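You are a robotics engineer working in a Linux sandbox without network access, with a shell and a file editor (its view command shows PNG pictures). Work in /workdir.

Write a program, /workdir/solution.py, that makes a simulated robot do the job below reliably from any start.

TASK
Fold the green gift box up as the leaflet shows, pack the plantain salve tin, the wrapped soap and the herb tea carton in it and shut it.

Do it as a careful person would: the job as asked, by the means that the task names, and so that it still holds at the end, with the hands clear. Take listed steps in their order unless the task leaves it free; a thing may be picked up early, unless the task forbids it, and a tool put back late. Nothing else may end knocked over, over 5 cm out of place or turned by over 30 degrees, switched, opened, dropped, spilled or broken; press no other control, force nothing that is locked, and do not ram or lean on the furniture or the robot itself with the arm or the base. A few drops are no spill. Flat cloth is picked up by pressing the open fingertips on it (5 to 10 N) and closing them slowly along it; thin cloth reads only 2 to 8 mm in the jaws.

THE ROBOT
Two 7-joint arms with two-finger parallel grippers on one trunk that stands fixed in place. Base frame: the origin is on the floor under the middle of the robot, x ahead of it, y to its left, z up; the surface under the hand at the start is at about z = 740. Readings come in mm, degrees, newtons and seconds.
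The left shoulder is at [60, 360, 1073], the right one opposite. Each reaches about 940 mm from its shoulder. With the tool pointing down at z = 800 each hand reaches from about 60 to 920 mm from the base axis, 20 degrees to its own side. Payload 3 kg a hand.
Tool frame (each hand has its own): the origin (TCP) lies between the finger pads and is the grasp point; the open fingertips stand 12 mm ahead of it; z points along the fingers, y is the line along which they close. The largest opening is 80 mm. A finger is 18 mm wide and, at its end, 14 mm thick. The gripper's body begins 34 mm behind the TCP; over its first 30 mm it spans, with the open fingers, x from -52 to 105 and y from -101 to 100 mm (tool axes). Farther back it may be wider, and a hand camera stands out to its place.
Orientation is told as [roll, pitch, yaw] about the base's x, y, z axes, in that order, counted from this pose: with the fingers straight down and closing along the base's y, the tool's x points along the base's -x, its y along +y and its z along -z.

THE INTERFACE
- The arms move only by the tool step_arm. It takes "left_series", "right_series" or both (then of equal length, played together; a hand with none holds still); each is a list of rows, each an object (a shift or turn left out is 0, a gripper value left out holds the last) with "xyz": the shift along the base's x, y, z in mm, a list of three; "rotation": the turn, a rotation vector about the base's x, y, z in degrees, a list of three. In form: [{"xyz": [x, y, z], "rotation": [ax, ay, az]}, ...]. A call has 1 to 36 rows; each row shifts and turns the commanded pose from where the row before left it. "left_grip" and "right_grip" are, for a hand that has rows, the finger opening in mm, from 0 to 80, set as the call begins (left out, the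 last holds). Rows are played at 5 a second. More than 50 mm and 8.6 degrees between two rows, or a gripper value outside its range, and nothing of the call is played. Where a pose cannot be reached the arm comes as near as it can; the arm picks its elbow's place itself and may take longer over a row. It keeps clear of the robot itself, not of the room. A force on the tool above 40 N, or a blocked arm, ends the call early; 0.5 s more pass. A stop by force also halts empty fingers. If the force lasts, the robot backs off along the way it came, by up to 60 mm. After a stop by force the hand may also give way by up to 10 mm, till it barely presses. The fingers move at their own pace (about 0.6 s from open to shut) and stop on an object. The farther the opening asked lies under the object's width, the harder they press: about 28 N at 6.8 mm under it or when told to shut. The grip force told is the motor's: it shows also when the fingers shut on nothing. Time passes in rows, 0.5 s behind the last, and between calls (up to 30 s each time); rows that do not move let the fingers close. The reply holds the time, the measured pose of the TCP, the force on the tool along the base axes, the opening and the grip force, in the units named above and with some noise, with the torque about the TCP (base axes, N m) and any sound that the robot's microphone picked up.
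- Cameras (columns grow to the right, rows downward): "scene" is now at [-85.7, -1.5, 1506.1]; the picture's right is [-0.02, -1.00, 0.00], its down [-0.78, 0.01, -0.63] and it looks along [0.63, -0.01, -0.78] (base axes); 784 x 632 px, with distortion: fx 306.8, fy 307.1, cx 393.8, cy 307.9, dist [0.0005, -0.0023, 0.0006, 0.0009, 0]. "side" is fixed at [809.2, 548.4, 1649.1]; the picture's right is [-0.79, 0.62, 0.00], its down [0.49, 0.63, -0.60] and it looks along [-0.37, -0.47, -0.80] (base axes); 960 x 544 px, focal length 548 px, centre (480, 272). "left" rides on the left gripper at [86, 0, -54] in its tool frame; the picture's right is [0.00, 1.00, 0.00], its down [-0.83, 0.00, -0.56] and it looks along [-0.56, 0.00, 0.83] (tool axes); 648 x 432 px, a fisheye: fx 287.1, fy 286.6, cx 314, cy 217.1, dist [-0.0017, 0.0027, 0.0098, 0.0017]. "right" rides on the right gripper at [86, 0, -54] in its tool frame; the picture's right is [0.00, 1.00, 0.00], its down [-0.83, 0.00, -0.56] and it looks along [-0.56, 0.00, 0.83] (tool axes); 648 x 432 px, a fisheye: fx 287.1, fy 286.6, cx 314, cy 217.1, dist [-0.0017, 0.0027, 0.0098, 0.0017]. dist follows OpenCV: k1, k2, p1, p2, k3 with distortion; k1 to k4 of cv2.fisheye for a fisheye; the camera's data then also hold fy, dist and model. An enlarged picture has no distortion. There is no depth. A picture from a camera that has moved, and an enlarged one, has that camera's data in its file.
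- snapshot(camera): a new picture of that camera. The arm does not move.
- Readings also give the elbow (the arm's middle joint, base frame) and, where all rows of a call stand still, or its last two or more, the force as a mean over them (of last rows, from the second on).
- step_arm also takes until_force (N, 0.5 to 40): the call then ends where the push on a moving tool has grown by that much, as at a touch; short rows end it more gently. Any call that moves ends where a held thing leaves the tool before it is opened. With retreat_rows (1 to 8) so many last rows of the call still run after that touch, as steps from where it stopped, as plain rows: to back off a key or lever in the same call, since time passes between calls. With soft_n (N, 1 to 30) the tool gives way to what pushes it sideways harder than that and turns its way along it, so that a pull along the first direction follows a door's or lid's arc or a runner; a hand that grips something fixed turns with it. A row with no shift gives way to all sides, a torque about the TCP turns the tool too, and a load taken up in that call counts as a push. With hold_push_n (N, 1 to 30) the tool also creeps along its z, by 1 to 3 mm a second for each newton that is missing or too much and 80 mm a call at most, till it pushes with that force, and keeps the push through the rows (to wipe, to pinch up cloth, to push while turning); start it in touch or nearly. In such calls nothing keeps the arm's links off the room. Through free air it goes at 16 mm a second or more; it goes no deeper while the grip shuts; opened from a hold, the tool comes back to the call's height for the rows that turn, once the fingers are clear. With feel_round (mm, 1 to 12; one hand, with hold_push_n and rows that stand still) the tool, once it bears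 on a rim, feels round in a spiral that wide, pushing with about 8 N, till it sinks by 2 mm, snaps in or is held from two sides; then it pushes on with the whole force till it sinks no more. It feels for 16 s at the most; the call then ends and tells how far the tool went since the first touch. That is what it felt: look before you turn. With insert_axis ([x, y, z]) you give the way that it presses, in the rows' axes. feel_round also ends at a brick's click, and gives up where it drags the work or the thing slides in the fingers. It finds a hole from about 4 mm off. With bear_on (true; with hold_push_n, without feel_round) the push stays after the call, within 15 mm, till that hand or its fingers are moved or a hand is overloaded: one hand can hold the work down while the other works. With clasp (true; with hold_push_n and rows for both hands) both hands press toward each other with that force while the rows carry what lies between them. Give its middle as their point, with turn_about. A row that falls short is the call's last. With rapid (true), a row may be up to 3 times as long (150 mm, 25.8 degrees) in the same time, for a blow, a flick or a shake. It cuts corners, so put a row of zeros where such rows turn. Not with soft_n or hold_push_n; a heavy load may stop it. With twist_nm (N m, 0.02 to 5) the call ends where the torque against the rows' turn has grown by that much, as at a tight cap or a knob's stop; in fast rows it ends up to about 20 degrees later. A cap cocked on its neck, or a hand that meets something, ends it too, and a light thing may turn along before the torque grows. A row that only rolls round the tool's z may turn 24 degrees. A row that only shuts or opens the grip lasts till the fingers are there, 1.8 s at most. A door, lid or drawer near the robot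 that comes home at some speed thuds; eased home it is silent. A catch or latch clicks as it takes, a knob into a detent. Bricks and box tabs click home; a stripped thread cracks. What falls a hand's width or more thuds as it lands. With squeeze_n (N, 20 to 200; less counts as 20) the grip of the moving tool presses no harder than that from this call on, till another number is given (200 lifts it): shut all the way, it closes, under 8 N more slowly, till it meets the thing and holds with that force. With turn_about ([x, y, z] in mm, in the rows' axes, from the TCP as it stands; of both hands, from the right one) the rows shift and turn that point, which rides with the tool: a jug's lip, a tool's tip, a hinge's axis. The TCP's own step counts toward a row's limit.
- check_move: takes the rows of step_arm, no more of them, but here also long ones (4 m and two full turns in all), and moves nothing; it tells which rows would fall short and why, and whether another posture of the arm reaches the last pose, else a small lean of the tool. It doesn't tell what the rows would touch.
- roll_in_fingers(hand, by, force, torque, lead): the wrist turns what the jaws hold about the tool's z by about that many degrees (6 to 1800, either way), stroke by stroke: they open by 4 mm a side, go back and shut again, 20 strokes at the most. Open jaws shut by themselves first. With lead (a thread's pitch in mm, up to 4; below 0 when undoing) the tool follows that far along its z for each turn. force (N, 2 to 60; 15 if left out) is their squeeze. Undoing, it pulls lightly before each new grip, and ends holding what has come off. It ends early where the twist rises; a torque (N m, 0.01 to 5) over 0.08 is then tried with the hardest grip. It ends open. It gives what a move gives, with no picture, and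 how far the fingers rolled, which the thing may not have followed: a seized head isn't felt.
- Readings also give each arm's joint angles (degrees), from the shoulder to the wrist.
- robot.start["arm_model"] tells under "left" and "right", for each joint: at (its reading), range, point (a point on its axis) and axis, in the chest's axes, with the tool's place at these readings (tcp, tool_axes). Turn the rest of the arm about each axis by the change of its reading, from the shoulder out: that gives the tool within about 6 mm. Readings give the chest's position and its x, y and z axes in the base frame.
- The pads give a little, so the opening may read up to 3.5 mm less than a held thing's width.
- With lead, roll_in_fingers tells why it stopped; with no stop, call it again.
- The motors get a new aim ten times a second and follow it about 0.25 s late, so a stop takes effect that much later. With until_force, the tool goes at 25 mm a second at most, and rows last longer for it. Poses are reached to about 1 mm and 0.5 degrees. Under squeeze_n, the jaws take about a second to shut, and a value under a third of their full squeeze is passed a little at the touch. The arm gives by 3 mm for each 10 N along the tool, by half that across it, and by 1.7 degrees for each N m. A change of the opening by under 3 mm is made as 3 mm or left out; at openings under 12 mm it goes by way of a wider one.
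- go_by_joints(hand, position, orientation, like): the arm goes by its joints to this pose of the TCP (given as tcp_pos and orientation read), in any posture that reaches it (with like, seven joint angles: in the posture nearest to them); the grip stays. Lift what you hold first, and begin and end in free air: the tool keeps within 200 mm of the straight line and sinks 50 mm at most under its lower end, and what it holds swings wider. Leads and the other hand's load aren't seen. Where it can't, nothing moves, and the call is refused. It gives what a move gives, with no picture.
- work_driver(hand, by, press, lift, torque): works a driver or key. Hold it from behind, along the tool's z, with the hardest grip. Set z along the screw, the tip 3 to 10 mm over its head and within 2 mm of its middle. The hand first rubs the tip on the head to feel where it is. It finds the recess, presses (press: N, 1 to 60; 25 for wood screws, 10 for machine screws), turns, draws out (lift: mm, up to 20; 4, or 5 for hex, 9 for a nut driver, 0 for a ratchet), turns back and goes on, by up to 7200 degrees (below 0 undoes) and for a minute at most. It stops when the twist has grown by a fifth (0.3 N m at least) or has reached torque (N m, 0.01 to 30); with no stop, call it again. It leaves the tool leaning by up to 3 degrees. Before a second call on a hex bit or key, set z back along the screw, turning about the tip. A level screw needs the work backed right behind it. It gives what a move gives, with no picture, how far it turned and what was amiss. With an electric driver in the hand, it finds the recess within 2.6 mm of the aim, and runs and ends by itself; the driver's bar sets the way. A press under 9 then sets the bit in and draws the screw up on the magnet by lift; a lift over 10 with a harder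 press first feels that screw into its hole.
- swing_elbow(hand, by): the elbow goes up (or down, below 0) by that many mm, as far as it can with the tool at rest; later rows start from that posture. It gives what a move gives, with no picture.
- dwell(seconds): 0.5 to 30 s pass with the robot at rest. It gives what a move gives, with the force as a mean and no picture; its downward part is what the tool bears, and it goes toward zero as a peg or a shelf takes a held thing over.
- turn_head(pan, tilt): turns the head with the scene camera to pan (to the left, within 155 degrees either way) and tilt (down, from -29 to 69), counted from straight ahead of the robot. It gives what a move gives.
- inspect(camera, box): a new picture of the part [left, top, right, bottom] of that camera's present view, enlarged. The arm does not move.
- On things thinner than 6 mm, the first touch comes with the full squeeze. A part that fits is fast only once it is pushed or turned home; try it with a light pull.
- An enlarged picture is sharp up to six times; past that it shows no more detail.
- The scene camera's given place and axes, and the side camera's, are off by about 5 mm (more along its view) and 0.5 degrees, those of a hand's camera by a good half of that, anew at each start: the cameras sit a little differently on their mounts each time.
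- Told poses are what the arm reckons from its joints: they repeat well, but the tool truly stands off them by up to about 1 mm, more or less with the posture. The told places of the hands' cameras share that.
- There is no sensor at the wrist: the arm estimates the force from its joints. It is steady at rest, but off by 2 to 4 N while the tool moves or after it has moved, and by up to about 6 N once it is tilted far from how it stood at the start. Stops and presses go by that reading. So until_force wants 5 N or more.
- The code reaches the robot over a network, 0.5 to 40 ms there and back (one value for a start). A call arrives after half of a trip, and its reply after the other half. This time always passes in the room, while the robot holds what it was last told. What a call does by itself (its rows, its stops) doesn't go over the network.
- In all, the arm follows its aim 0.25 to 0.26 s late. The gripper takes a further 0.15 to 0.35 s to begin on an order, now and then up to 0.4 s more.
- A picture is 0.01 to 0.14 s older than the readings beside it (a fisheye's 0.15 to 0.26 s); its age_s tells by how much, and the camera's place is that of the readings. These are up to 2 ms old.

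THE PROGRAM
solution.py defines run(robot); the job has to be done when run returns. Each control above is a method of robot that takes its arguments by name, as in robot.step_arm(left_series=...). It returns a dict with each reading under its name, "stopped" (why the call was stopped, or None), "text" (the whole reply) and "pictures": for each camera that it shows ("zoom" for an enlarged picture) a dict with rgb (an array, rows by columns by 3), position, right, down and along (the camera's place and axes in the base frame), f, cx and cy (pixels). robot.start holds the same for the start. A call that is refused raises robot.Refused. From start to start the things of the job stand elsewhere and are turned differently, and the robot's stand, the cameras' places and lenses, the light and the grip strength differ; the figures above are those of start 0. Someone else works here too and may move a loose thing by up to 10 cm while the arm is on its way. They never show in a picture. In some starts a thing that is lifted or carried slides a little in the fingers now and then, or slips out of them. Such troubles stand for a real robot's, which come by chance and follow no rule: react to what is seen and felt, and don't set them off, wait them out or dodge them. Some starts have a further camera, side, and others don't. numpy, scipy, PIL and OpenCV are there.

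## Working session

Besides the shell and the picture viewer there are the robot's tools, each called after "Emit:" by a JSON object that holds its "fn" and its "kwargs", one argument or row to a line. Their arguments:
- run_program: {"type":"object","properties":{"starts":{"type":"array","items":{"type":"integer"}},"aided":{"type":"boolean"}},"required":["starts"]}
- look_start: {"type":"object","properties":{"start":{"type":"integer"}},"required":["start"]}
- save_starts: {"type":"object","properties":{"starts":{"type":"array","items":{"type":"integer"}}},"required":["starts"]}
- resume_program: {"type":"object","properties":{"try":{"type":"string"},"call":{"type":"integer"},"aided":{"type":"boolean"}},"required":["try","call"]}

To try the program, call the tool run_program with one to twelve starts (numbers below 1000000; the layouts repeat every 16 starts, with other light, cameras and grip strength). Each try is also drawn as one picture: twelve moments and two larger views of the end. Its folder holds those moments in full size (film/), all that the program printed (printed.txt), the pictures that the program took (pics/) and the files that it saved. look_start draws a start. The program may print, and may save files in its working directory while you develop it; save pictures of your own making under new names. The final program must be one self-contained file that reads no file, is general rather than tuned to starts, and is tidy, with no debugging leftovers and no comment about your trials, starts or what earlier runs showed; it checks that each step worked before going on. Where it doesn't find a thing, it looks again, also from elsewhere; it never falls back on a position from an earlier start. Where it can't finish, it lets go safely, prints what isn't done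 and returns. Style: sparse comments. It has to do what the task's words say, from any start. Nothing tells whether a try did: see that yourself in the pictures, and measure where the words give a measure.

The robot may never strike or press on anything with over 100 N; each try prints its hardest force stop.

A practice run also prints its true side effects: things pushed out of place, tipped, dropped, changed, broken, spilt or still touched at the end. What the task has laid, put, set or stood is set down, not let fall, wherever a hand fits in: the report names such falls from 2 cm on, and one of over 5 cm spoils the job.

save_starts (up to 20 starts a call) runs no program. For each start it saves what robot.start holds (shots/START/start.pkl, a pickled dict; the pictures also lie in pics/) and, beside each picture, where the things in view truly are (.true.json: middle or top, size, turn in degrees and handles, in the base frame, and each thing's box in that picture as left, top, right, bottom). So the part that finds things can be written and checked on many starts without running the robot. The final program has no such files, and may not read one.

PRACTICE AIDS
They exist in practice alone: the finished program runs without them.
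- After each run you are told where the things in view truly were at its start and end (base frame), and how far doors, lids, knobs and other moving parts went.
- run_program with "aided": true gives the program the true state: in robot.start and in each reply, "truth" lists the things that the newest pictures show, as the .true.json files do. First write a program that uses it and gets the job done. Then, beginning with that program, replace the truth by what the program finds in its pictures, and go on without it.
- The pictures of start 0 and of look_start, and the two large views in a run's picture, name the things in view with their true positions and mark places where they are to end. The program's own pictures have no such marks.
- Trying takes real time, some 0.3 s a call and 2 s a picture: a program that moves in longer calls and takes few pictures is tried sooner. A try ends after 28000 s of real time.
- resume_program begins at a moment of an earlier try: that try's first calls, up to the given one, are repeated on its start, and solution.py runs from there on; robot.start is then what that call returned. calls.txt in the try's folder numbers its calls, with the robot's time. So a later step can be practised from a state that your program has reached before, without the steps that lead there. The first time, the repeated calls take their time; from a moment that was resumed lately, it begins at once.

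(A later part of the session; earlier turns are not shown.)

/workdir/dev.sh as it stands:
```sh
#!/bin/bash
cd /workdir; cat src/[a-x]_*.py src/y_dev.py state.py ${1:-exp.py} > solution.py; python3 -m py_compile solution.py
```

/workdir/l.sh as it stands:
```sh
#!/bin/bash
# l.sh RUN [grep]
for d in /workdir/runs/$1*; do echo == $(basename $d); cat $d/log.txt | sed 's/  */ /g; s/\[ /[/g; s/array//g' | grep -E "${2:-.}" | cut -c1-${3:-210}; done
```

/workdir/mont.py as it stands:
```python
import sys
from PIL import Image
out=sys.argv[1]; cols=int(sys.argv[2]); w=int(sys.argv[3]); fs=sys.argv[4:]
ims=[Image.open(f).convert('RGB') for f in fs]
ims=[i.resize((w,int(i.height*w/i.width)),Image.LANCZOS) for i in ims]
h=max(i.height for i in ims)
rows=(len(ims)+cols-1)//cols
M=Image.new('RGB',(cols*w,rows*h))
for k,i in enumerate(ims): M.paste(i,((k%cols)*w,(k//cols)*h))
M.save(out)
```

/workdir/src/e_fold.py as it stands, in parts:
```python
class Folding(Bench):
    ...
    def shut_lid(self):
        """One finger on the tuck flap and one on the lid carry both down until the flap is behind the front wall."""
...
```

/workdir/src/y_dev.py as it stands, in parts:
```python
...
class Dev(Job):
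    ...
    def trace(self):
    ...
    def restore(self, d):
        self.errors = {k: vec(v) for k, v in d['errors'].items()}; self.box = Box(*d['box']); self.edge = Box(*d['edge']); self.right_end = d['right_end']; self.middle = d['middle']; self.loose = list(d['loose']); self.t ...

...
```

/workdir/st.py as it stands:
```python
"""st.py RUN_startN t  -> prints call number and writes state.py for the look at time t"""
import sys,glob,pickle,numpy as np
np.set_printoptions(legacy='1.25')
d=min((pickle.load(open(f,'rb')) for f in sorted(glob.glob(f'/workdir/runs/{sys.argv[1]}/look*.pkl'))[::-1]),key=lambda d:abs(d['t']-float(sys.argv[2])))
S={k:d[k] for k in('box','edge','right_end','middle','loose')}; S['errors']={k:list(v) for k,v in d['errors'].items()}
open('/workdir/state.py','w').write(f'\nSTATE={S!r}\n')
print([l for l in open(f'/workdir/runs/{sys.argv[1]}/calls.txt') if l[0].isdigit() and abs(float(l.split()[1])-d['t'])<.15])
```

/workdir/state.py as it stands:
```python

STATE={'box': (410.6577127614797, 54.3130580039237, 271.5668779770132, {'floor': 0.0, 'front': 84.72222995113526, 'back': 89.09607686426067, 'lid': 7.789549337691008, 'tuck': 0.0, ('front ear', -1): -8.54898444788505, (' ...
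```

```bash
cd /workdir && ls runs/061_start11 | head -30; awk '$2>150 && $2<175' runs/061_start11/calls.txt | cut -c1-400; ./l.sh 061_start12 'Box.*=|!|fail|^[a-z]|#' 230 | tail -n +8
```

```text
calls.txt
film
film.png
log.txt
look007.pkl
look013.pkl
look019.pkl
look023.pkl
look027.pkl
look031.pkl
look035.pkl
look041.pkl
look042.pkl
look045.pkl
look048.pkl
pics
printed.txt
solution.py
109 150.2 s step_arm
110 152.3 s step_arm
111 153.7 s step_arm
112 154.9 s step_arm
113 156.5 s step_arm
114 160.1 s step_arm
115 164.8 s step_arm
116 173.3 s dwell
117 173.3 s snapshot
118 173.3 s inspect
[87.4] #25 Box(706.2,-9.1,62.6) sh0.89 [-0.8 -0.1 -0.4] front=0 feL=-0/-0 feR=-1
[108.5] #29 Box(639.3,3.4,52.3) sh0.13 [64.3 41.4 38.3] front=3/0 feL=14/0 feR=-27
[108.5] #31 Box(575.1,-37.3,14.2) sh1.00 [0.1 0.7 0.2] front=1/0 feL=0/0 feR=-1
[119.2] ! ['attempt:1087', 'slide_blank:694'] stopped in row 9 (left hand): the force on the tool passed its limit at 40 N (the readings
[132.3] #35 Box(535.0,-26.3,-32.9) sh0.99 [0. 0.7 0.1] front=-2/0 feL=0 feR=1/0
[139.4] ! ['attempt:1087', 'slide_blank:693'] stopped in row 3 (right hand): the force on the tool passed its limit at 40 N (the reading
[152.4] #39 Box(517.9,1.1,-81.7) sh0.91 [-0.1 0.1 0.3] front=-1 feL=1/0 feR=-0/0
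[166.2] #43 Box(514.0,4.7,-86.3) sh0.92 [-0. 0.7 -0.3] front=-1 feL=1/0 feR=0/0
[220.2] #49 Box(515.3,4.2,-86.2) sh0.96 [0.3 0.2 -0.2] front=52 feL=6/-1 feR=0/-1
[271.0] #52 Box(516.9,3.9,-86.2) sh0.97 [-0.1 -0.1 -0.2] front=86 feL=-0/-1 feR=-1/-1
[361.4] #54 Box(509.0,4.4,-87.8) sh0.98 [-0. 0.4 0.2] front=84 back=89 lid=9 feL=-0/-1 beL=-17/-15 feR=-1/-1 beR=-17
[412.7] #57 Box(509.2,4.4,-87.7) sh0.99 [0.2 0.4 0.3] front=81 back=87 lid=7 feL=0/-1 beL=-17/-15 feR=80/79 beR=82
[463.9] #60 Box(507.7,3.2,-89.3) sh0.99 [-0.3 0.2 -0.3] front=86 back=87 lid=7 feL=81/78 beL=79/79 feR=80/79 beR=82
[512.9] #63 Box(506.6,3.1,-89.8) sh0.99 [-0.4 0.1 -0.8] front=86 back=82 lid=7 feL=81/78 beL=79/79 feR=80/82 beR=82 outerR=50/49
[553.0] ! ['roll_side:886', 'set_grip:280'] stopped in row 7 (right hand): the held thing left the tool; the commanded pose is now the
[560.6] ! ['attempt:1087', 'roll_side:890'] heard: click, click
[575.3] #72 Box(509.0,4.2,-90.1) sh0.98 [-0. 0.2 -0.1] front=89 back=86 lid=7 feL=81/78 beL=79/79 feR=80/89 beR=81 outerR=88/90 topR=90/84 innerR=90/96
[624.5] #75 Box(506.9,3.4,-90.2) sh0.98 [-0.1 0.4 -0.2] front=92 back=86 lid=7 feL=81/86 beL=83/84 outerL=50/50 topR=90/84 innerR=90/96
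[664.4] ! ['roll_side:886', 'set_grip:280'] stopped in row 7 (left hand): the held thing left the tool; the commanded pose is now the 
[673.7] ! ['attempt:1087', 'roll_side:890'] heard: click, click
[687.9] #84 Box(507.8,2.6,-90.1) sh0.96 [-0.2 -0.4 -0.1] front=92 back=87 lid=7 feL=81/90 beL=83/89 outerL=88/90 topR=90/84 innerR=90/96
 #86 left soap 0.86 [641.4 340.8] [3.4 0.8] 1 0
pack: the soap is not in the fingers
[709.7] #87 Box(508.9,3.2,-90.3) sh0.94 [0.9 0.2 -0.3] lid=4 topR=90/84 innerR=90/96
 #89 left soap 0.86 [626.3 260.9] [2.3 -0.1] 0 0
[727.0] ! ['attempt:1087', 'pack:1067'] stopped in row 3 (left hand): the force on the tool changed by as much as was asked; the c
 #90 left soap 0.68 [519.6 56.7] [11.6 1.7] 0 0
[742.0] #91 Box(512.9,-2.5,-94.2) sh0.98 [0.9 0.5 -0.2] lid=4 topR=90/84 innerR=90/96
 #93 right carton 0.80 [595.7 -314.4] [3.7 0.6] -2 0
 #94 right carton 0.71 [515.4 -55.9] [11.4 -2.9] -2 0
[771.6] #95 Box(516.4,0.2,-91.7) sh0.94 [0.4 0.2 -0.7] lid=4 topR=90/84 innerR=90/96
 #97 left tin 0.56 [542.5 393. ] [-2.5 0. ] 0 0
 #98 left tin 0.83 [512.4 0.5] [-1.6 0.5] 0 0
[795.5] #99 Box(518.3,-8.1,-94.8) sh0.98 [0.3 0.9 0.2] lid=4 topR=90/84 innerR=90/96
[817.3] #100 Box(523.3,5.5,-86.3) sh0.91 [0.3 0.5 -0.3] lid=4 wingR=-1/1 topR=90/84 innerR=90/96
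[863.4] #103 Box(524.3,5.7,-86.4) sh0.90 [0.3 -0.3 -0.4] lid=3 wingR=90/90 topR=90/84 innerR=90/96
[908.2] #105 Box(525.7,5.0,-87.2) sh0.89 [0.7 0. -0.2] lid=7 tuck=48 wingR=90/90 topR=90/84 innerR=90/96
[953.9] #108 Box(526.9,2.3,-87.7) sh0.91 [0.9 0.3 -0.7] lid=1 tuck=49 wingL=79/79 wingR=90/90 topR=90/84 innerR=90/96
[997.6] #111 Box(528.5,2.7,-87.7) sh0.86 [0.5 0.7 0.3] lid=-1 tuck=71 wingL=92/91 wingR=89/90 topR=90/84 innerR=90/96
[1027.2] ! ['attempt:1087', 'shut_lid:972'] stopped in row 3 (right hand): the force on the tool passed its limit at 43 N (the reading
[1029.4] ! ['attempt:1087', 'shut_lid:972'] stopped in row 9 (right hand): the force on the tool passed its limit at 46 N (the reading
[1031.6] ! ['attempt:1087', 'shut_lid:972'] stopped in row 9 (right hand): the force on the tool passed its limit at 44 N (the reading
[1033.9] ! ['attempt:1087', 'shut_lid:972'] stopped in row 10 (right hand): the force on the tool passed its limit at 41 N (the readin
shut_lid: a move was cut short: stopped in row 10 (right hand): the force on the tool passed its limit at 41 N (the readings are from after the stop); the commanded pose is now the measured one
[1051.3] #116 Box(501.9,-71.0,-125.7) sh0.84 [-0.1 1. -0.7] lid=50/46 tuck=42/51 wingL=92/90 wingR=90/89 topR=90/84 innerR=90/95
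straighten: the front wall is not in the fingers
[1074.3] #117 Box(607.3,-28.7,-122.9) sh0.92 [1.3 0.3 0.1] lid=46/46 tuck=54/50 wingL=92/90 wingR=90/90 topR=90/84 innerR=90/95
[1080.4] ! ['attempt:1087', 'shut_lid:958'] left hand out of reach, approached as far as the arm can: row 27 (row 27: the arm is stret
shut_lid: a move was cut short: out of reach
[1083.2] ! ['attempt:1090', 'let_go:619'] left hand out of reach, approached as far as the arm can: row 2 (row 2: the arm is stretch
[1095.8] #118 Box(607.5,-28.6,-123.0) sh0.92 [1.5 0.4 0. ] lid=46/46 tuck=54/50 wingL=92/90 wingR=90/90 topR=90/84 innerR=90/95
straighten: the front wall is not in the fingers
[1119.3] #119 Box(707.0,21.5,-120.0) sh0.96 [1. 0.5 0. ] lid=44 tuck=52/50 wingL=92/90 wingR=90/90 topR=90/84 innerR=90/95
[1124.7] ! ['attempt:1087', 'shut_lid:958'] left hand out of reach, approached as far as the arm can: row 22 (row 22: the arm is stret
shut_lid: a move was cut short: out of reach
[1127.5] ! ['attempt:1090', 'let_go:619'] left hand out of reach, approached as far as the arm can: row 2 (row 2: the arm is stretch
[1138.8] #120 Box(707.0,21.5,-120.0) sh0.96 [1. 0.5 0. ] lid=44 tuck=52/50 wingL=91/90 wingR=90/90 topR=90/84 innerR=90/95
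straighten: the front wall is not in the fingers
[1162.1] #121 Box(802.0,77.2,-116.5) sh0.66 [-0. 0.2 -0.5] lid=29 tuck=51/50 wingL=71 wingR=91
[1166.8] ! ['attempt:1087', 'shut_lid:958'] left hand out of reach, approached as far as the arm can: row 20 (row 20: the arm is stret
shut_lid: a move was cut short: out of reach
[1169.6] ! ['attempt:1090', 'let_go:619'] left hand out of reach, approached as far as the arm can: row 2 (row 2: the arm is stretch
[1180.5] #122 Box(802.1,77.3,-116.4) sh0.67 [0.1 0.3 -0.4] lid=29 tuck=50/50 wingL=71 wingR=91
shut_lid does not leave the card folded ['shut:1165', 'crease:1105']
[1180] fail: l p[-146.1 -432.7 239.7] e[-0.4 -0.6 -0.3] F[0.3 -0.5 -1.6] g25.1 q[-2 -15 -3 148 -1 47 -4]
[1180] fail: r p[569.8 -75.9 239.6] e[-0.9 0.2 -0.4] F[1.2 -1. 0.3] g64.9 q[-4 -15 -1 148 0 47 -5]
```

```bash
cd /workdir && ./l.sh 061_start3 'Box.*=|!|fail|^[a-z]|#' 230 | tail -n +12; cat z.sh; cat vlib.py
```

```text
[105.8] #31 Box(645.1,37.0,160.6) sh1.00 [1.1 -0. -0.4] front=1/0 feL=-0 feR=-1/-0
[126.4] #35 Box(540.8,38.0,205.8) sh1.00 [1.8 -0. -0.2] front=-2/0 feL=0/0 feR=2/0
[136.5] ! ['attempt:1087', 'slide_blank:694'] stopped in row 14 (right hand): the force on the tool passed its limit at 40 N (the readin
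[147.7] #39 Box(511.7,8.4,255.6) sh0.92 [1.7 0.4 -0.4] front=0 feL=-1/0 feR=2/0
[162.6] #43 Box(508.4,-1.9,270.1) sh0.93 [1.4 0.1 0.1] front=-0 feL=-1/0 feR=1/0
[216.2] #49 Box(509.1,-2.5,270.2) sh0.98 [1.1 0.5 0.2] front=85 feL=-4/-4 feR=-4/-4
[308.0] #51 Box(492.3,-6.5,271.6) sh0.99 [1.3 0.5 -0.4] front=85 back=85 lid=8 feL=-4/-4 beL=-7/-6 feR=-4/-4 beR=-7/-6
[330.7] #52 Box(516.2,-0.6,-90.3) sh0.99 [1.2 0.4 -0.3] front=86 back=82 lid=8 feL=-3/-4 beL=-7 feR=-4/-4 beR=-7/-6
[381.3] #55 Box(517.1,-0.3,-90.0) sh0.99 [1.1 -0.3 0. ] front=82 back=83 lid=7 feL=-3/-4 beL=-7/-6 feR=81/78 beR=82
[432.4] #58 Box(515.9,-0.8,-91.0) sh0.99 [0.9 0.2 -0. ] front=86 back=84 lid=7 feL=81/78 beL=79 feR=81/78 beR=82/82
[482.1] #61 Box(515.1,-0.1,-90.9) sh0.98 [1.1 -0.1 0.1] front=86 back=80 lid=7 feL=81/78 beL=80 feR=81/81 beR=82/82 outerR=51/49
[526.3] ! ['roll_side:887', 'bear:290'] heard: click, click
[546.4] #70 Box(517.5,1.9,-90.9) sh0.98 [0.5 -0.1 0.1] front=90 back=87 lid=6 feL=81/78 beL=80/79 feR=81/89 beR=82 outerR=88/90
[565.7] ! ['attempt:1087', 'raise_side:848'] stopped in row 7 (right hand): the held thing left the tool; the commanded pose is now the
raise_side: a move was cut short: stopped in row 7 (right hand): the held thing left the tool; the commanded pose is now the measured one
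[578.7] #71 Box(528.5,-3.7,-88.3) sh0.98 [0.5 -0.7 -0.3] front=92 back=88 lid=7 feL=81/78 beL=78/79 outerL=1/-0
[627.9] #74 Box(527.8,-5.0,-87.8) sh0.97 [0.8 0. 0.2] front=93 back=87 lid=7 feL=81/86 beL=84 outerL=51/49
[668.1] ! ['roll_side:886', 'set_grip:280'] stopped in row 7 (left hand): the held thing left the tool; the commanded pose is now the 
[671.5] ! ['roll_side:887', 'bear:290'] heard: click, click
[692.2] #83 Box(530.1,-5.5,-87.4) sh0.92 [0.1 -0.5 0.6] front=93 back=88 lid=7 feL=83/89 beL=68 outerL=87/90
 #85 left soap 0.84 [572.7 324.1] [2.7 -0.9] 2 0
[707.6] ! ['attempt:1087', 'pack:1067'] stopped in row 3 (left hand): the force on the tool changed by as much as was asked; the c
 #86 left soap 0.53 [534.9 49.2] [8.9 2.2] 1 0
[721.6] #87 Box(535.4,-11.2,-92.9) sh0.91 [1.4 0.8 0.1] lid=4
 #89 right carton 0.70 [605.7 -327.9] [5.7 -0.9] 2 0
[736.0] ! ['attempt:1087', 'pack:1066'] stopped in row 19 (right hand): the force on the tool passed its limit at 83 N (the readin
[737.3] ! ['attempt:1087', 'pack:1066'] stopped in row 3 (right hand): the force on the tool passed its limit at 51 N (the reading
[738.3] ! ['attempt:1087', 'pack:1066'] stopped in row 3 (right hand): the held thing left the tool; the commanded pose is now the
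pack: a move was cut short: stopped in row 3 (right hand): the held thing left the tool; the commanded pose is now the measured one
[742.8] ! ['attempt:1090', 'let_go:616'] stopped in row 2 (right hand): the force on the tool changed by as much as was asked; the 
[751.2] #90 Box(542.9,56.8,-92.6) sh0.98 [0.9 0.8 0.4] lid=4/5
 #91 scene carton 0.34 [563.5 -58.4] [33.5 -10.4] -2 90
 #92 left carton 0.12 [373. 617.7] [-157. 665.7] 4 90
 #93 left carton 0.16 [435. 423.2] [-95. 471.2] -88 90
 #94 right carton 0.62 [547.2 -32.2] [17.2 15.8] 0 90
 #95 right carton 0.46 [553.7 -54.2] [23.7 -6.2] -14 90
 #96 right carton 0.42 [536.2 -68.1] [3.2 -9.1] -20 90
pack: the carton is not where it was
[781.6] #97 Box(581.6,48.6,-82.7) sh0.98 [1.6 -0.4 0.3] lid=23/25
 #98 scene carton 0.35 [564.1 -70.2] [30.1 -8.2] -6 90
 #99 left carton 0.15 [459.5 663.1] [-74.5 725.1] 32 90
 #100 left carton 0.16 [435. 181.9] [-99. 243.9] 90 90
 #101 right carton 0.66 [550.3 -46.3] [16.3 15.7] 2 90
 #102 right carton 0.46 [555.5 -64.3] [21.5 -2.3] -8 90
 #103 right carton 0.45 [553.4 -63.6] [19.4 -1.6] -8 90
[802.2] ! ['pack:1064', 'pick:1024'] stopped in row 4 (right hand): the force on the tool changed by as much as was asked; the 
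pack: a move was cut short: stopped in row 4 (right hand): the force on the tool changed by as much as was asked; the commanded pose now lies on the row's line, as far along as the tool got
[814.3] #104 Box(582.6,48.8,-82.2) sh0.99 [0.6 -0.2 -0.2] lid=23/24
 #105 scene carton 0.35 [563.4 -70.2] [29.4 -8.2] -6 90
 #106 left carton 0.12 [371.6 618.4] [-162.4 680.4] 2 90
 #107 left carton 0.16 [436.2 324. ] [-97.8 386. ] 90 90
 #108 right carton 0.65 [551. -47.9] [17. 14.1] 2 90
 #109 right carton 0.45 [556.2 -64.7] [22.2 -2.7] -11 90
 #110 right carton 0.45 [553.3 -65.9] [19.3 -3.9] -11 90
[835.2] ! ['pack:1064', 'pick:1024'] stopped in row 4 (right hand): the force on the tool changed by as much as was asked; the 
pack: a move was cut short: stopped in row 4 (right hand): the force on the tool changed by as much as was asked; the commanded pose now lies on the row's line, as far along as the tool got
[847.6] #111 Box(583.3,48.7,-81.9) sh0.99 [1.3 -0.3 0.1] lid=23/24
the carton does not get into the box ['fill:1159']
[848] fail: l p[-362.6 -52.2 240. ] e[-0.2 0.5 0. ] F[-0.3 0.6 -0.1] g79.9 q[-4 -15 -1 148 -1 47 -5]
[848] fail: r p[430. -165.6 239.9] e[0.4 0. -0.1] F[-0.5 0.3 -1.4] g79.9 q[-5 -15 -1 148 0 48 -6]
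#!/bin/bash
# z.sh run cols width sed-range
cd /workdir; python3 mont.py v/a.png $2 $3 $(ls runs/$1*/pics/*zoom.png | sed -n "${4:-1,\$p}")
import cv2,numpy as np,json,pickle
def truth(i):
    T={}
    for cam in ('left','right','scene','side'):
        try: d=json.load(open(f'/workdir/shots/{i}/pics/000_{cam}.true.json'))
        except: continue
        T.update({x['name']:x for x in (d if isinstance(d,list) else d.get('things',d))})
    return T
def pinhole(p):
    p=dict(p)
    if 'dist' in p:
        K=np.array([[p['f'],0,p['cx']],[0,p['fy'],p['cy']],[0,0,1]]); N=K.copy(); N[1,1]=p['f']
        p['rgb']=cv2.fisheye.undistortImage(p['rgb'],K,np.array(p['dist']),Knew=N) if p['model']=='fisheye' else cv2.undistort(p['rgb'],K,np.array(p['dist']),None,N)
    return p
def pics(i): return {k:pinhole(p) for k,p in pickle.load(open(f'/workdir/shots/{i}/start.pkl','rb'))['pictures'].items()}
def load(f):
    p=json.load(open(f[:-4]+'.json')); p={k:np.array(v) if isinstance(v,list) else v for k,v in p.items()}; p['rgb']=cv2.imread(f)[:,:,::-1].copy(); return p
for _f in ('a_model','b_arms','c_sight'): exec(compile(open(f'/workdir/src/{_f}.py').read(),f'/workdir/src/{_f}.py','exec'))
np.set_printoptions(precision=1,suppress=True,linewidth=200)
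FULL={'soap':'wrapped soap','tin':'plantain salve tin','carton':'herb tea carton'}
```

```bash
cd /workdir && sed 's/  */ /g; s/\[ /[/g' runs/061_start12/log.txt | awk -F'[][]' '($2>535 && $2<575) || ($2>817 && $2<1052) || /rod/' | cut -c1-220; python3 mont.py v/a.png 4 480 $(ls runs/061_start12/pics/*zoom.png | sed -n '99p;100p;107,109p;110p;111p;113,117p')
```

```text
 #18 right carton 0.74 [569.5 -284.1] [-0.5 3.9] 0 0
[538] over: r p[81.7 -8.4 42.6] e[-1.1 0.6 2.4] F[-1.2 -1.1 3. ] g50.6 topR=87 innerR=34 outerR=90 beR=90 box[1.1 1.4 2. ] yaw0.8 tilt0
[540] width 38: r p[77. -9.2 35.4] e[-0.5 -0.2 1.4] F[0.2 -0.7 2.7] g38.5 innerR=40 topR=91 back=84 box[1.1 1.4 1. ] yaw-0.2 tilt0
[542] width 32: r p[80.2 -9.4 25.7] e[-0.3 -0.4 1.7] F[-0.1 -1.5 1.9] g32.6 innerR=53 topR=93 box[1.1 1.4 1. ] yaw-0.2 tilt0
[545] width 26: r p[83.8 -9.2 18.4] e[0.3 -0.2 1.4] F[1.9 -0.8 3.2] g26.0 innerR=64 outerR=89 topR=95 box[1.1 1.4 2. ] yaw-0.2 tilt0
[548] width 21: r p[85.8 -9.3 18. ] e[-0.2 -0.3 1. ] F[2.3 0.4 0.9] g22.0 innerR=73 topR=91 back=85 box[2.1 1.4 1. ] yaw-0.2 tilt0
[553.0] ! ['roll_side:886', 'set_grip:280'] stopped in row 7 (right hand): the held thing left the tool; the commanded pose is now the
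[557] pressed: r p[89.2 -8.7 18.1] e[-0.3 0.3 11.9] F[5.5 -9.5 29.3] g9.2 innerR=108 topR=72 front=86 box[-0.9 1.4 1. ] yaw-0.2 tilt0
 90.1 72.4 107.8 rod [86.8 4.9] ff 41.6
[560.6] ! ['attempt:1087', 'roll_side:890'] heard: click, click
 90.3 73.0 107.2 rod [-86.8 4.8] ff 41.3
 #97 left tin 0.56 [542.5 393. ] [-2.5 0. ] 0 0
[817.3] #100 Box(523.3,5.5,-86.3) sh0.91 [0.3 0.5 -0.3] lid=4 wingR=-1/1 topR=90/84 innerR=90/96
[837] wing 90: r p[85.2 47.7 110.6] e[0.7 0.2 -0.1] F[5.2 0.5 -1. ] g49.7 wingR=90 innerL=91 topL=88 lid=4 box[0.5 -0.4 2. ] yaw0.3 tilt0
[848] wing held: r p[60.2 67. 113.6] e[0.8 -0.1 0.1] F[5. -1.5 0.1] g49.9 wingR=151 lid=0 box[-0.5 0.7 1. ] yaw0.3 tilt0
[863.4] #103 Box(524.3,5.7,-86.4) sh0.90 [0.3 -0.3 -0.4] lid=3 wingR=90/90 topR=90/84 innerR=90/96
[892] tuck 90: r p[51.9 38.2 164.9] e[-0.1 0.2 2.8] F[4.1 2.4 8.8] g49.5 wingR=90 tuck=90 lid=11 box[1.6 -0.4 1. ] yaw-0.6 tilt0
[908.2] #105 Box(525.7,5.0,-87.2) sh0.89 [0.7 0. -0.2] lid=7 tuck=48 wingR=90/90 topR=90/84 innerR=90/96
[928] wing 90: l p[-84.8 44.2 107.9] e[-0.3 -0.7 -0.4] F[0.6 -1.3 -0.4] g49.9 wingL=87 lid=3 box[2. 0.2 1. ] yaw0.2 tilt0
[939] wing held: l p[-59.6 63.7 113.1] e[-0.2 -0.6 0.2] F[1.2 -3.6 0.1] g50.2 wingL=134 lid=-3 tuck=41 box[3. 0.2 1. ] yaw-0.8 tilt0
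[953.9] #108 Box(526.9,2.3,-87.7) sh0.91 [0.9 0.3 -0.7] lid=1 tuck=49 wingL=79/79 wingR=90/90 topR=90/84 innerR=90/96
[972] wing 90: l p[-84.7 49.6 113.4] e[-0.2 -0.9 0.4] F[1. -0.3 -0.4] g49.9 wingL=92 lid=2 box[0.3 1.1 2. ] yaw-0.3 tilt0
[982] wing held: l p[-60.1 69.5 113.6] e[-0.6 -0.7 -0.3] F[0.7 -3.3 -0.2] g49.9 wingL=153 lid=-2 box[0.3 1.1 1. ] yaw-0.3 tilt0
[997.6] #111 Box(528.5,2.7,-87.7) sh0.86 [0.5 0.7 0.3] lid=-1 tuck=71 wingL=92/91 wingR=89/90 topR=90/84 innerR=90/96
[1020] stop: l p[-1.5 61.8 42.9] e[-1.5 0.7 0.9] F[0.6 0.6 -0.1] g0.0
[1020] lid 42: r p[0.8 -14.3 107.8] e[0.8 -1.6 0.5] F[0.6 -1.7 2.2] g40.0 wingL=90 tuck=69 lid=57 back=90 box[75.1 -17.5 1. ] yaw-33.3 tilt0
[1022] lid 59: r p[1.4 -22.8 87. ] e[1.4 -0.7 -0.1] F[-0.1 -1.2 2.5] g39.8 tuck=61 lid=69 box[81.2 -14.7 1. ] yaw-33.3 tilt0
[1024] lid 68: r p[1. -24.9 77.7] e[1. -0.5 0.9] F[-0.5 -0.6 3. ] g39.8 tuck=56 lid=74 box[82.2 -14.8 1. ] yaw-34.3 tilt0
[1026] lid 88: r p[-1.8 -33.6 77.7] e[-1.8 4.4 15.1] F[0.8 2. 28.6] g40.3 tuck=51 lid=77 box[81.1 -15.7 5. ] yaw-33.3 tilt4
[1027.2] ! ['attempt:1087', 'shut_lid:972'] stopped in row 3 (right hand): the force on the tool passed its limit at 43 N (the reading
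[1029.4] ! ['attempt:1087', 'shut_lid:972'] stopped in row 9 (right hand): the force on the tool passed its limit at 46 N (the reading
[1031.6] ! ['attempt:1087', 'shut_lid:972'] stopped in row 9 (right hand): the force on the tool passed its limit at 44 N (the reading
[1033.9] ! ['attempt:1087', 'shut_lid:972'] stopped in row 10 (right hand): the force on the tool passed its limit at 41 N (the readin
[1051.3] #116 Box(501.9,-71.0,-125.7) sh0.84 [-0.1 1. -0.7] lid=50/46 tuck=42/51 wingL=92/90 wingR=90/89 topR=90/84 innerR=90/95
```

View /workdir/v/a.png

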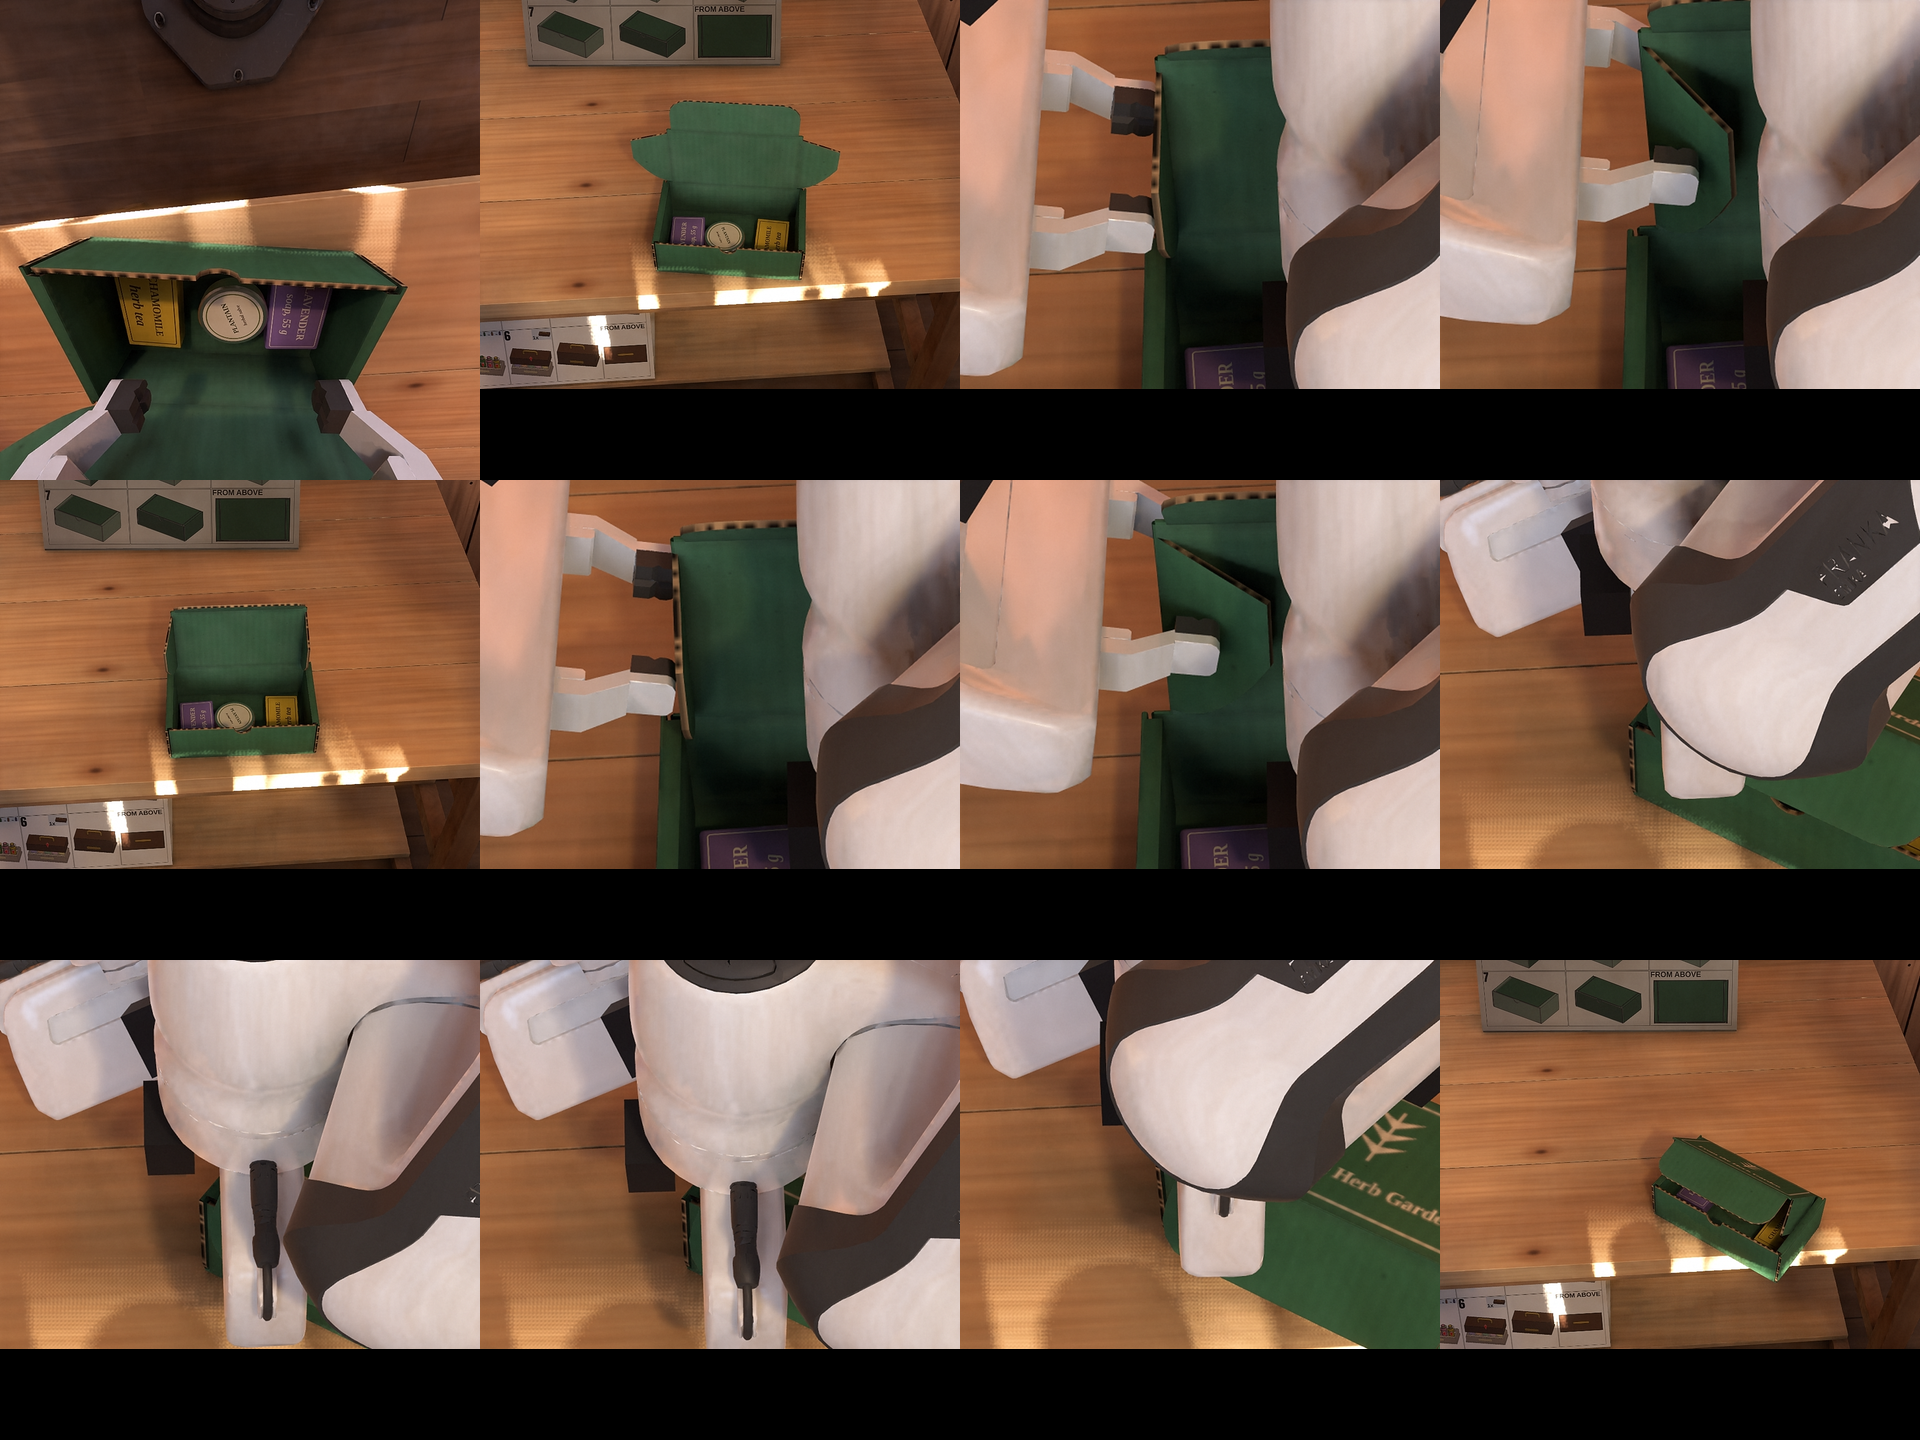

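```bash
cd /workdir && python3 st.py 061_start12 997.6; cat > exp.py <<'E'

def main(j,A):
    j.restore(STATE); j.trace()
    j.shut_lid()
E
./dev.sh
```

```text
['589 997.6 s go_by_joints\n', '590 997.6 s inspect\n']
```

Emit:
{"fn": "resume_program", "kwargs": {
  "try": "061_start12",
  "call": 590,
  "aided": true
}}

```text
start 12: the program ran to its end; ended at 1038 s after 27 calls; force stops 2, the hardest at 40 N; side effects: none; picture: runs/062_start12/film.png
truly, at the start (base frame, mm): green gift box middle [707.0, -9.0, 741.0], turned 63.0 degrees; plantain salve tin middle [510.0, 262.0, 749.0], turned -156.0 degrees; green gift box inside top [703.0, -7.0, 743.0], turned 63.0 degrees; wrapped soap middle [648.0, 229.0, 749.0], turned -41.0 degrees; herb tea carton middle [570.0, -288.0, 749.0], turned 111.0 degrees; green gift box right lid wing middle [611.0, 156.0, 741.0], turned to 0.0 degrees (shut 90.0, open 0.0); green gift box right back ear middle [688.0, 128.0, 741.0], turned to 0.0 degrees (shut 90.0, open 0.0); green gift box left inner wall middle [622.0, -174.0, 741.0], turned to 0.0 degrees (shut 90.0, open 0.0); green gift box left wall top middle [636.0, -146.0, 741.0], turned to 0.0 degrees (shut 90.0, open 0.0); green gift box tuck flap middle [497.0, 99.0, 741.0], turned to -0.0 degrees (shut 90.0, open 0.0); green gift box left outer wall middle [651.0, -117.0, 741.0], turned to -0.0 degrees (shut 90.0, open 0.0); green gift box left front ear middle [726.0, -146.0, 741.0], turned to -0.0 degrees (shut 90.0, open 0.0); green gift box lid middle [564.0, 65.0, 741.0], turned to -0.0 degrees (shut 90.0, open 0.0); green gift box right inner wall middle [791.0, 156.0, 741.0], turned to 0.0 degrees (shut 90.0,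 open 0.0); green gift box right wall top middle [777.0, 128.0, 741.0], turned to 0.0 degrees (shut 90.0, open 0.0); green gift box left back ear middle [584.0, -73.0, 741.0], turned to 0.0 degrees (shut 90.0, open 0.0)
truly, at the end (base frame, mm): green gift box middle [512.0, -82.0, 741.0], turned -117.0 degrees; plantain salve tin middle [533.0, -86.0, 752.0], turned 180.0 degrees; green gift box inside top [515.0, -83.0, 743.0], turned -117.0 degrees; wrapped soap middle [545.0, -34.0, 752.0], turned -29.0 degrees; herb tea carton middle [495.0, -139.0, 752.0], turned -27.0 degrees; green gift box tuck flap middle [461.0, -56.0, 855.0], turned to 41.0 degrees (shut 90.0, open 0.0); green gift box left lid wing middle [546.0, -7.0, 811.0], turned to 89.9 degrees (shut 90.0, open 0.0); green gift box left wall top middle [552.0, -1.0, 799.0], turned to 88.1 degrees (shut 90.0, open 0.0); green gift box lid middle [520.0, -86.0, 828.0], turned to 53.3 degrees (shut 90.0, open 0.0); green gift box left front ear middle [526.0, 12.0, 768.0], turned to 89.5 degrees (shut 90.0, open 0.0); green gift box left inner wall middle [550.0, -4.0, 771.0], turned to 91.2 degrees (shut 90.0, open 0.0); green gift box left outer wall middle [553.0, 2.0, 770.0], turned to 89.5 degrees (shut 90.0, open 0.0); green gift box front wall middle [465.0, -58.0, 770.0], turned to 90.9 degrees (shut 90.0, open 0.0); green gift box left back ear middle [578.0, -14.0, 768.0], turned to 89.5 degrees (shut 90.0, open 0.0); green gift box back wall middle [558.0, -105.0, 770.0], turned to 91.3 degrees (shut 90.0, open 0.0); green gift box right lid wing middle [472.0, -154.0, 811.0], turned to 89.2 degrees (shut 90.0, open 0.0)
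truly, parts that move: green gift box right lid wing turns from 90 (shut) to 0 (open) degrees: 0 at the start, 0 to 151.1 on the way, 89.2 at the end; green gift box right back ear turns from 90 (shut) to 0 (open) degrees: 0 at the start, -32.9 to 138.4 on the way, 89.4 at the end; green gift box left inner wall turns from 90 (shut) to 0 (open) degrees: 0 at the start, 0 to 108.1 on the way, 91.2 at the end; green gift box left wall top turns from 90 (shut) to 0 (open) degrees: 0 at the start, 0 to 99.4 on the way, 88.1 at the end; green gift box tuck flap turns from 90 (shut) to 0 (open) degrees: -0 at the start, -0 to 89.6 on the way, 41 at the end; green gift box left outer wall turns from 90 (shut) to 0 (open) degrees: -0 at the start, -0.3 to 90.4 on the way, 89.5 at the end; green gift box left front ear turns from 90 (shut) to 0 (open) degrees: -0 at the start, -14.7 to 132.9 on the way, 89.5 at the end; green gift box lid turns from 90 (shut) to 0 (open) degrees: -0 at the start, -2.7 to 87 on the way, 53.3 at the end
```

```bash
cd /workdir && ./l.sh 062 . 200 | head -8; ./z.sh 062 3 500 '1,6p'
```

```text
== 062_start12
[1007] shut_lid:958 l[-280 89 120]F[1 -1 -1] r[-2 46 186]F[1 -2 3]: tuck=64 lid=2 wingL=91 wingR=90 back=89 topL=88 topR=84 front=90 innerL=91 beL=89 innerR=96 box[0.7 0.4 4. ] yaw0.7 tilt3
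[1010] shut_lid:960 l[-281 89 120]F[1 -1 -1] r[-2 32 161]F[2 -2 16]: tuck=89 lid=4 box[-0.2 1.5 3. ] yaw0.7 tilt2
[1014] shut_lid:961 l[-281 89 120]F[1 -1 -1] r[-2 -14 107]F[1 -1 1]: tuck=52 lid=58 feL=89 feR=90 box[0.1 36.5 1. ] yaw0.7 tilt0
[1016] shut_lid:962 l[-1 70 42]F[-1 1 0] r[-2 -14 108]F[1 -3 1]: outerL=90 tuck=65 box[74.2 -13.5 1. ] yaw-31.3 tilt0
[1018] shut_lid:963 l[-1 61 42]F[0 2 0] r[-2 -14 107]F[1 -2 1]: tuck=63 box[77.1 -15.6 1. ] yaw-32.3 tilt0
[1018] stop: l p[-1.3 60.9 42.4] e[-1.3 -0.2 0.4] F[-0.3 1.5 -0.1] g0.0
[1018] lid 42: r p[-2. -14.1 107.3] e[-2. -1.4 0.1] F[0.7 -2.4 0.9] g39.8
```

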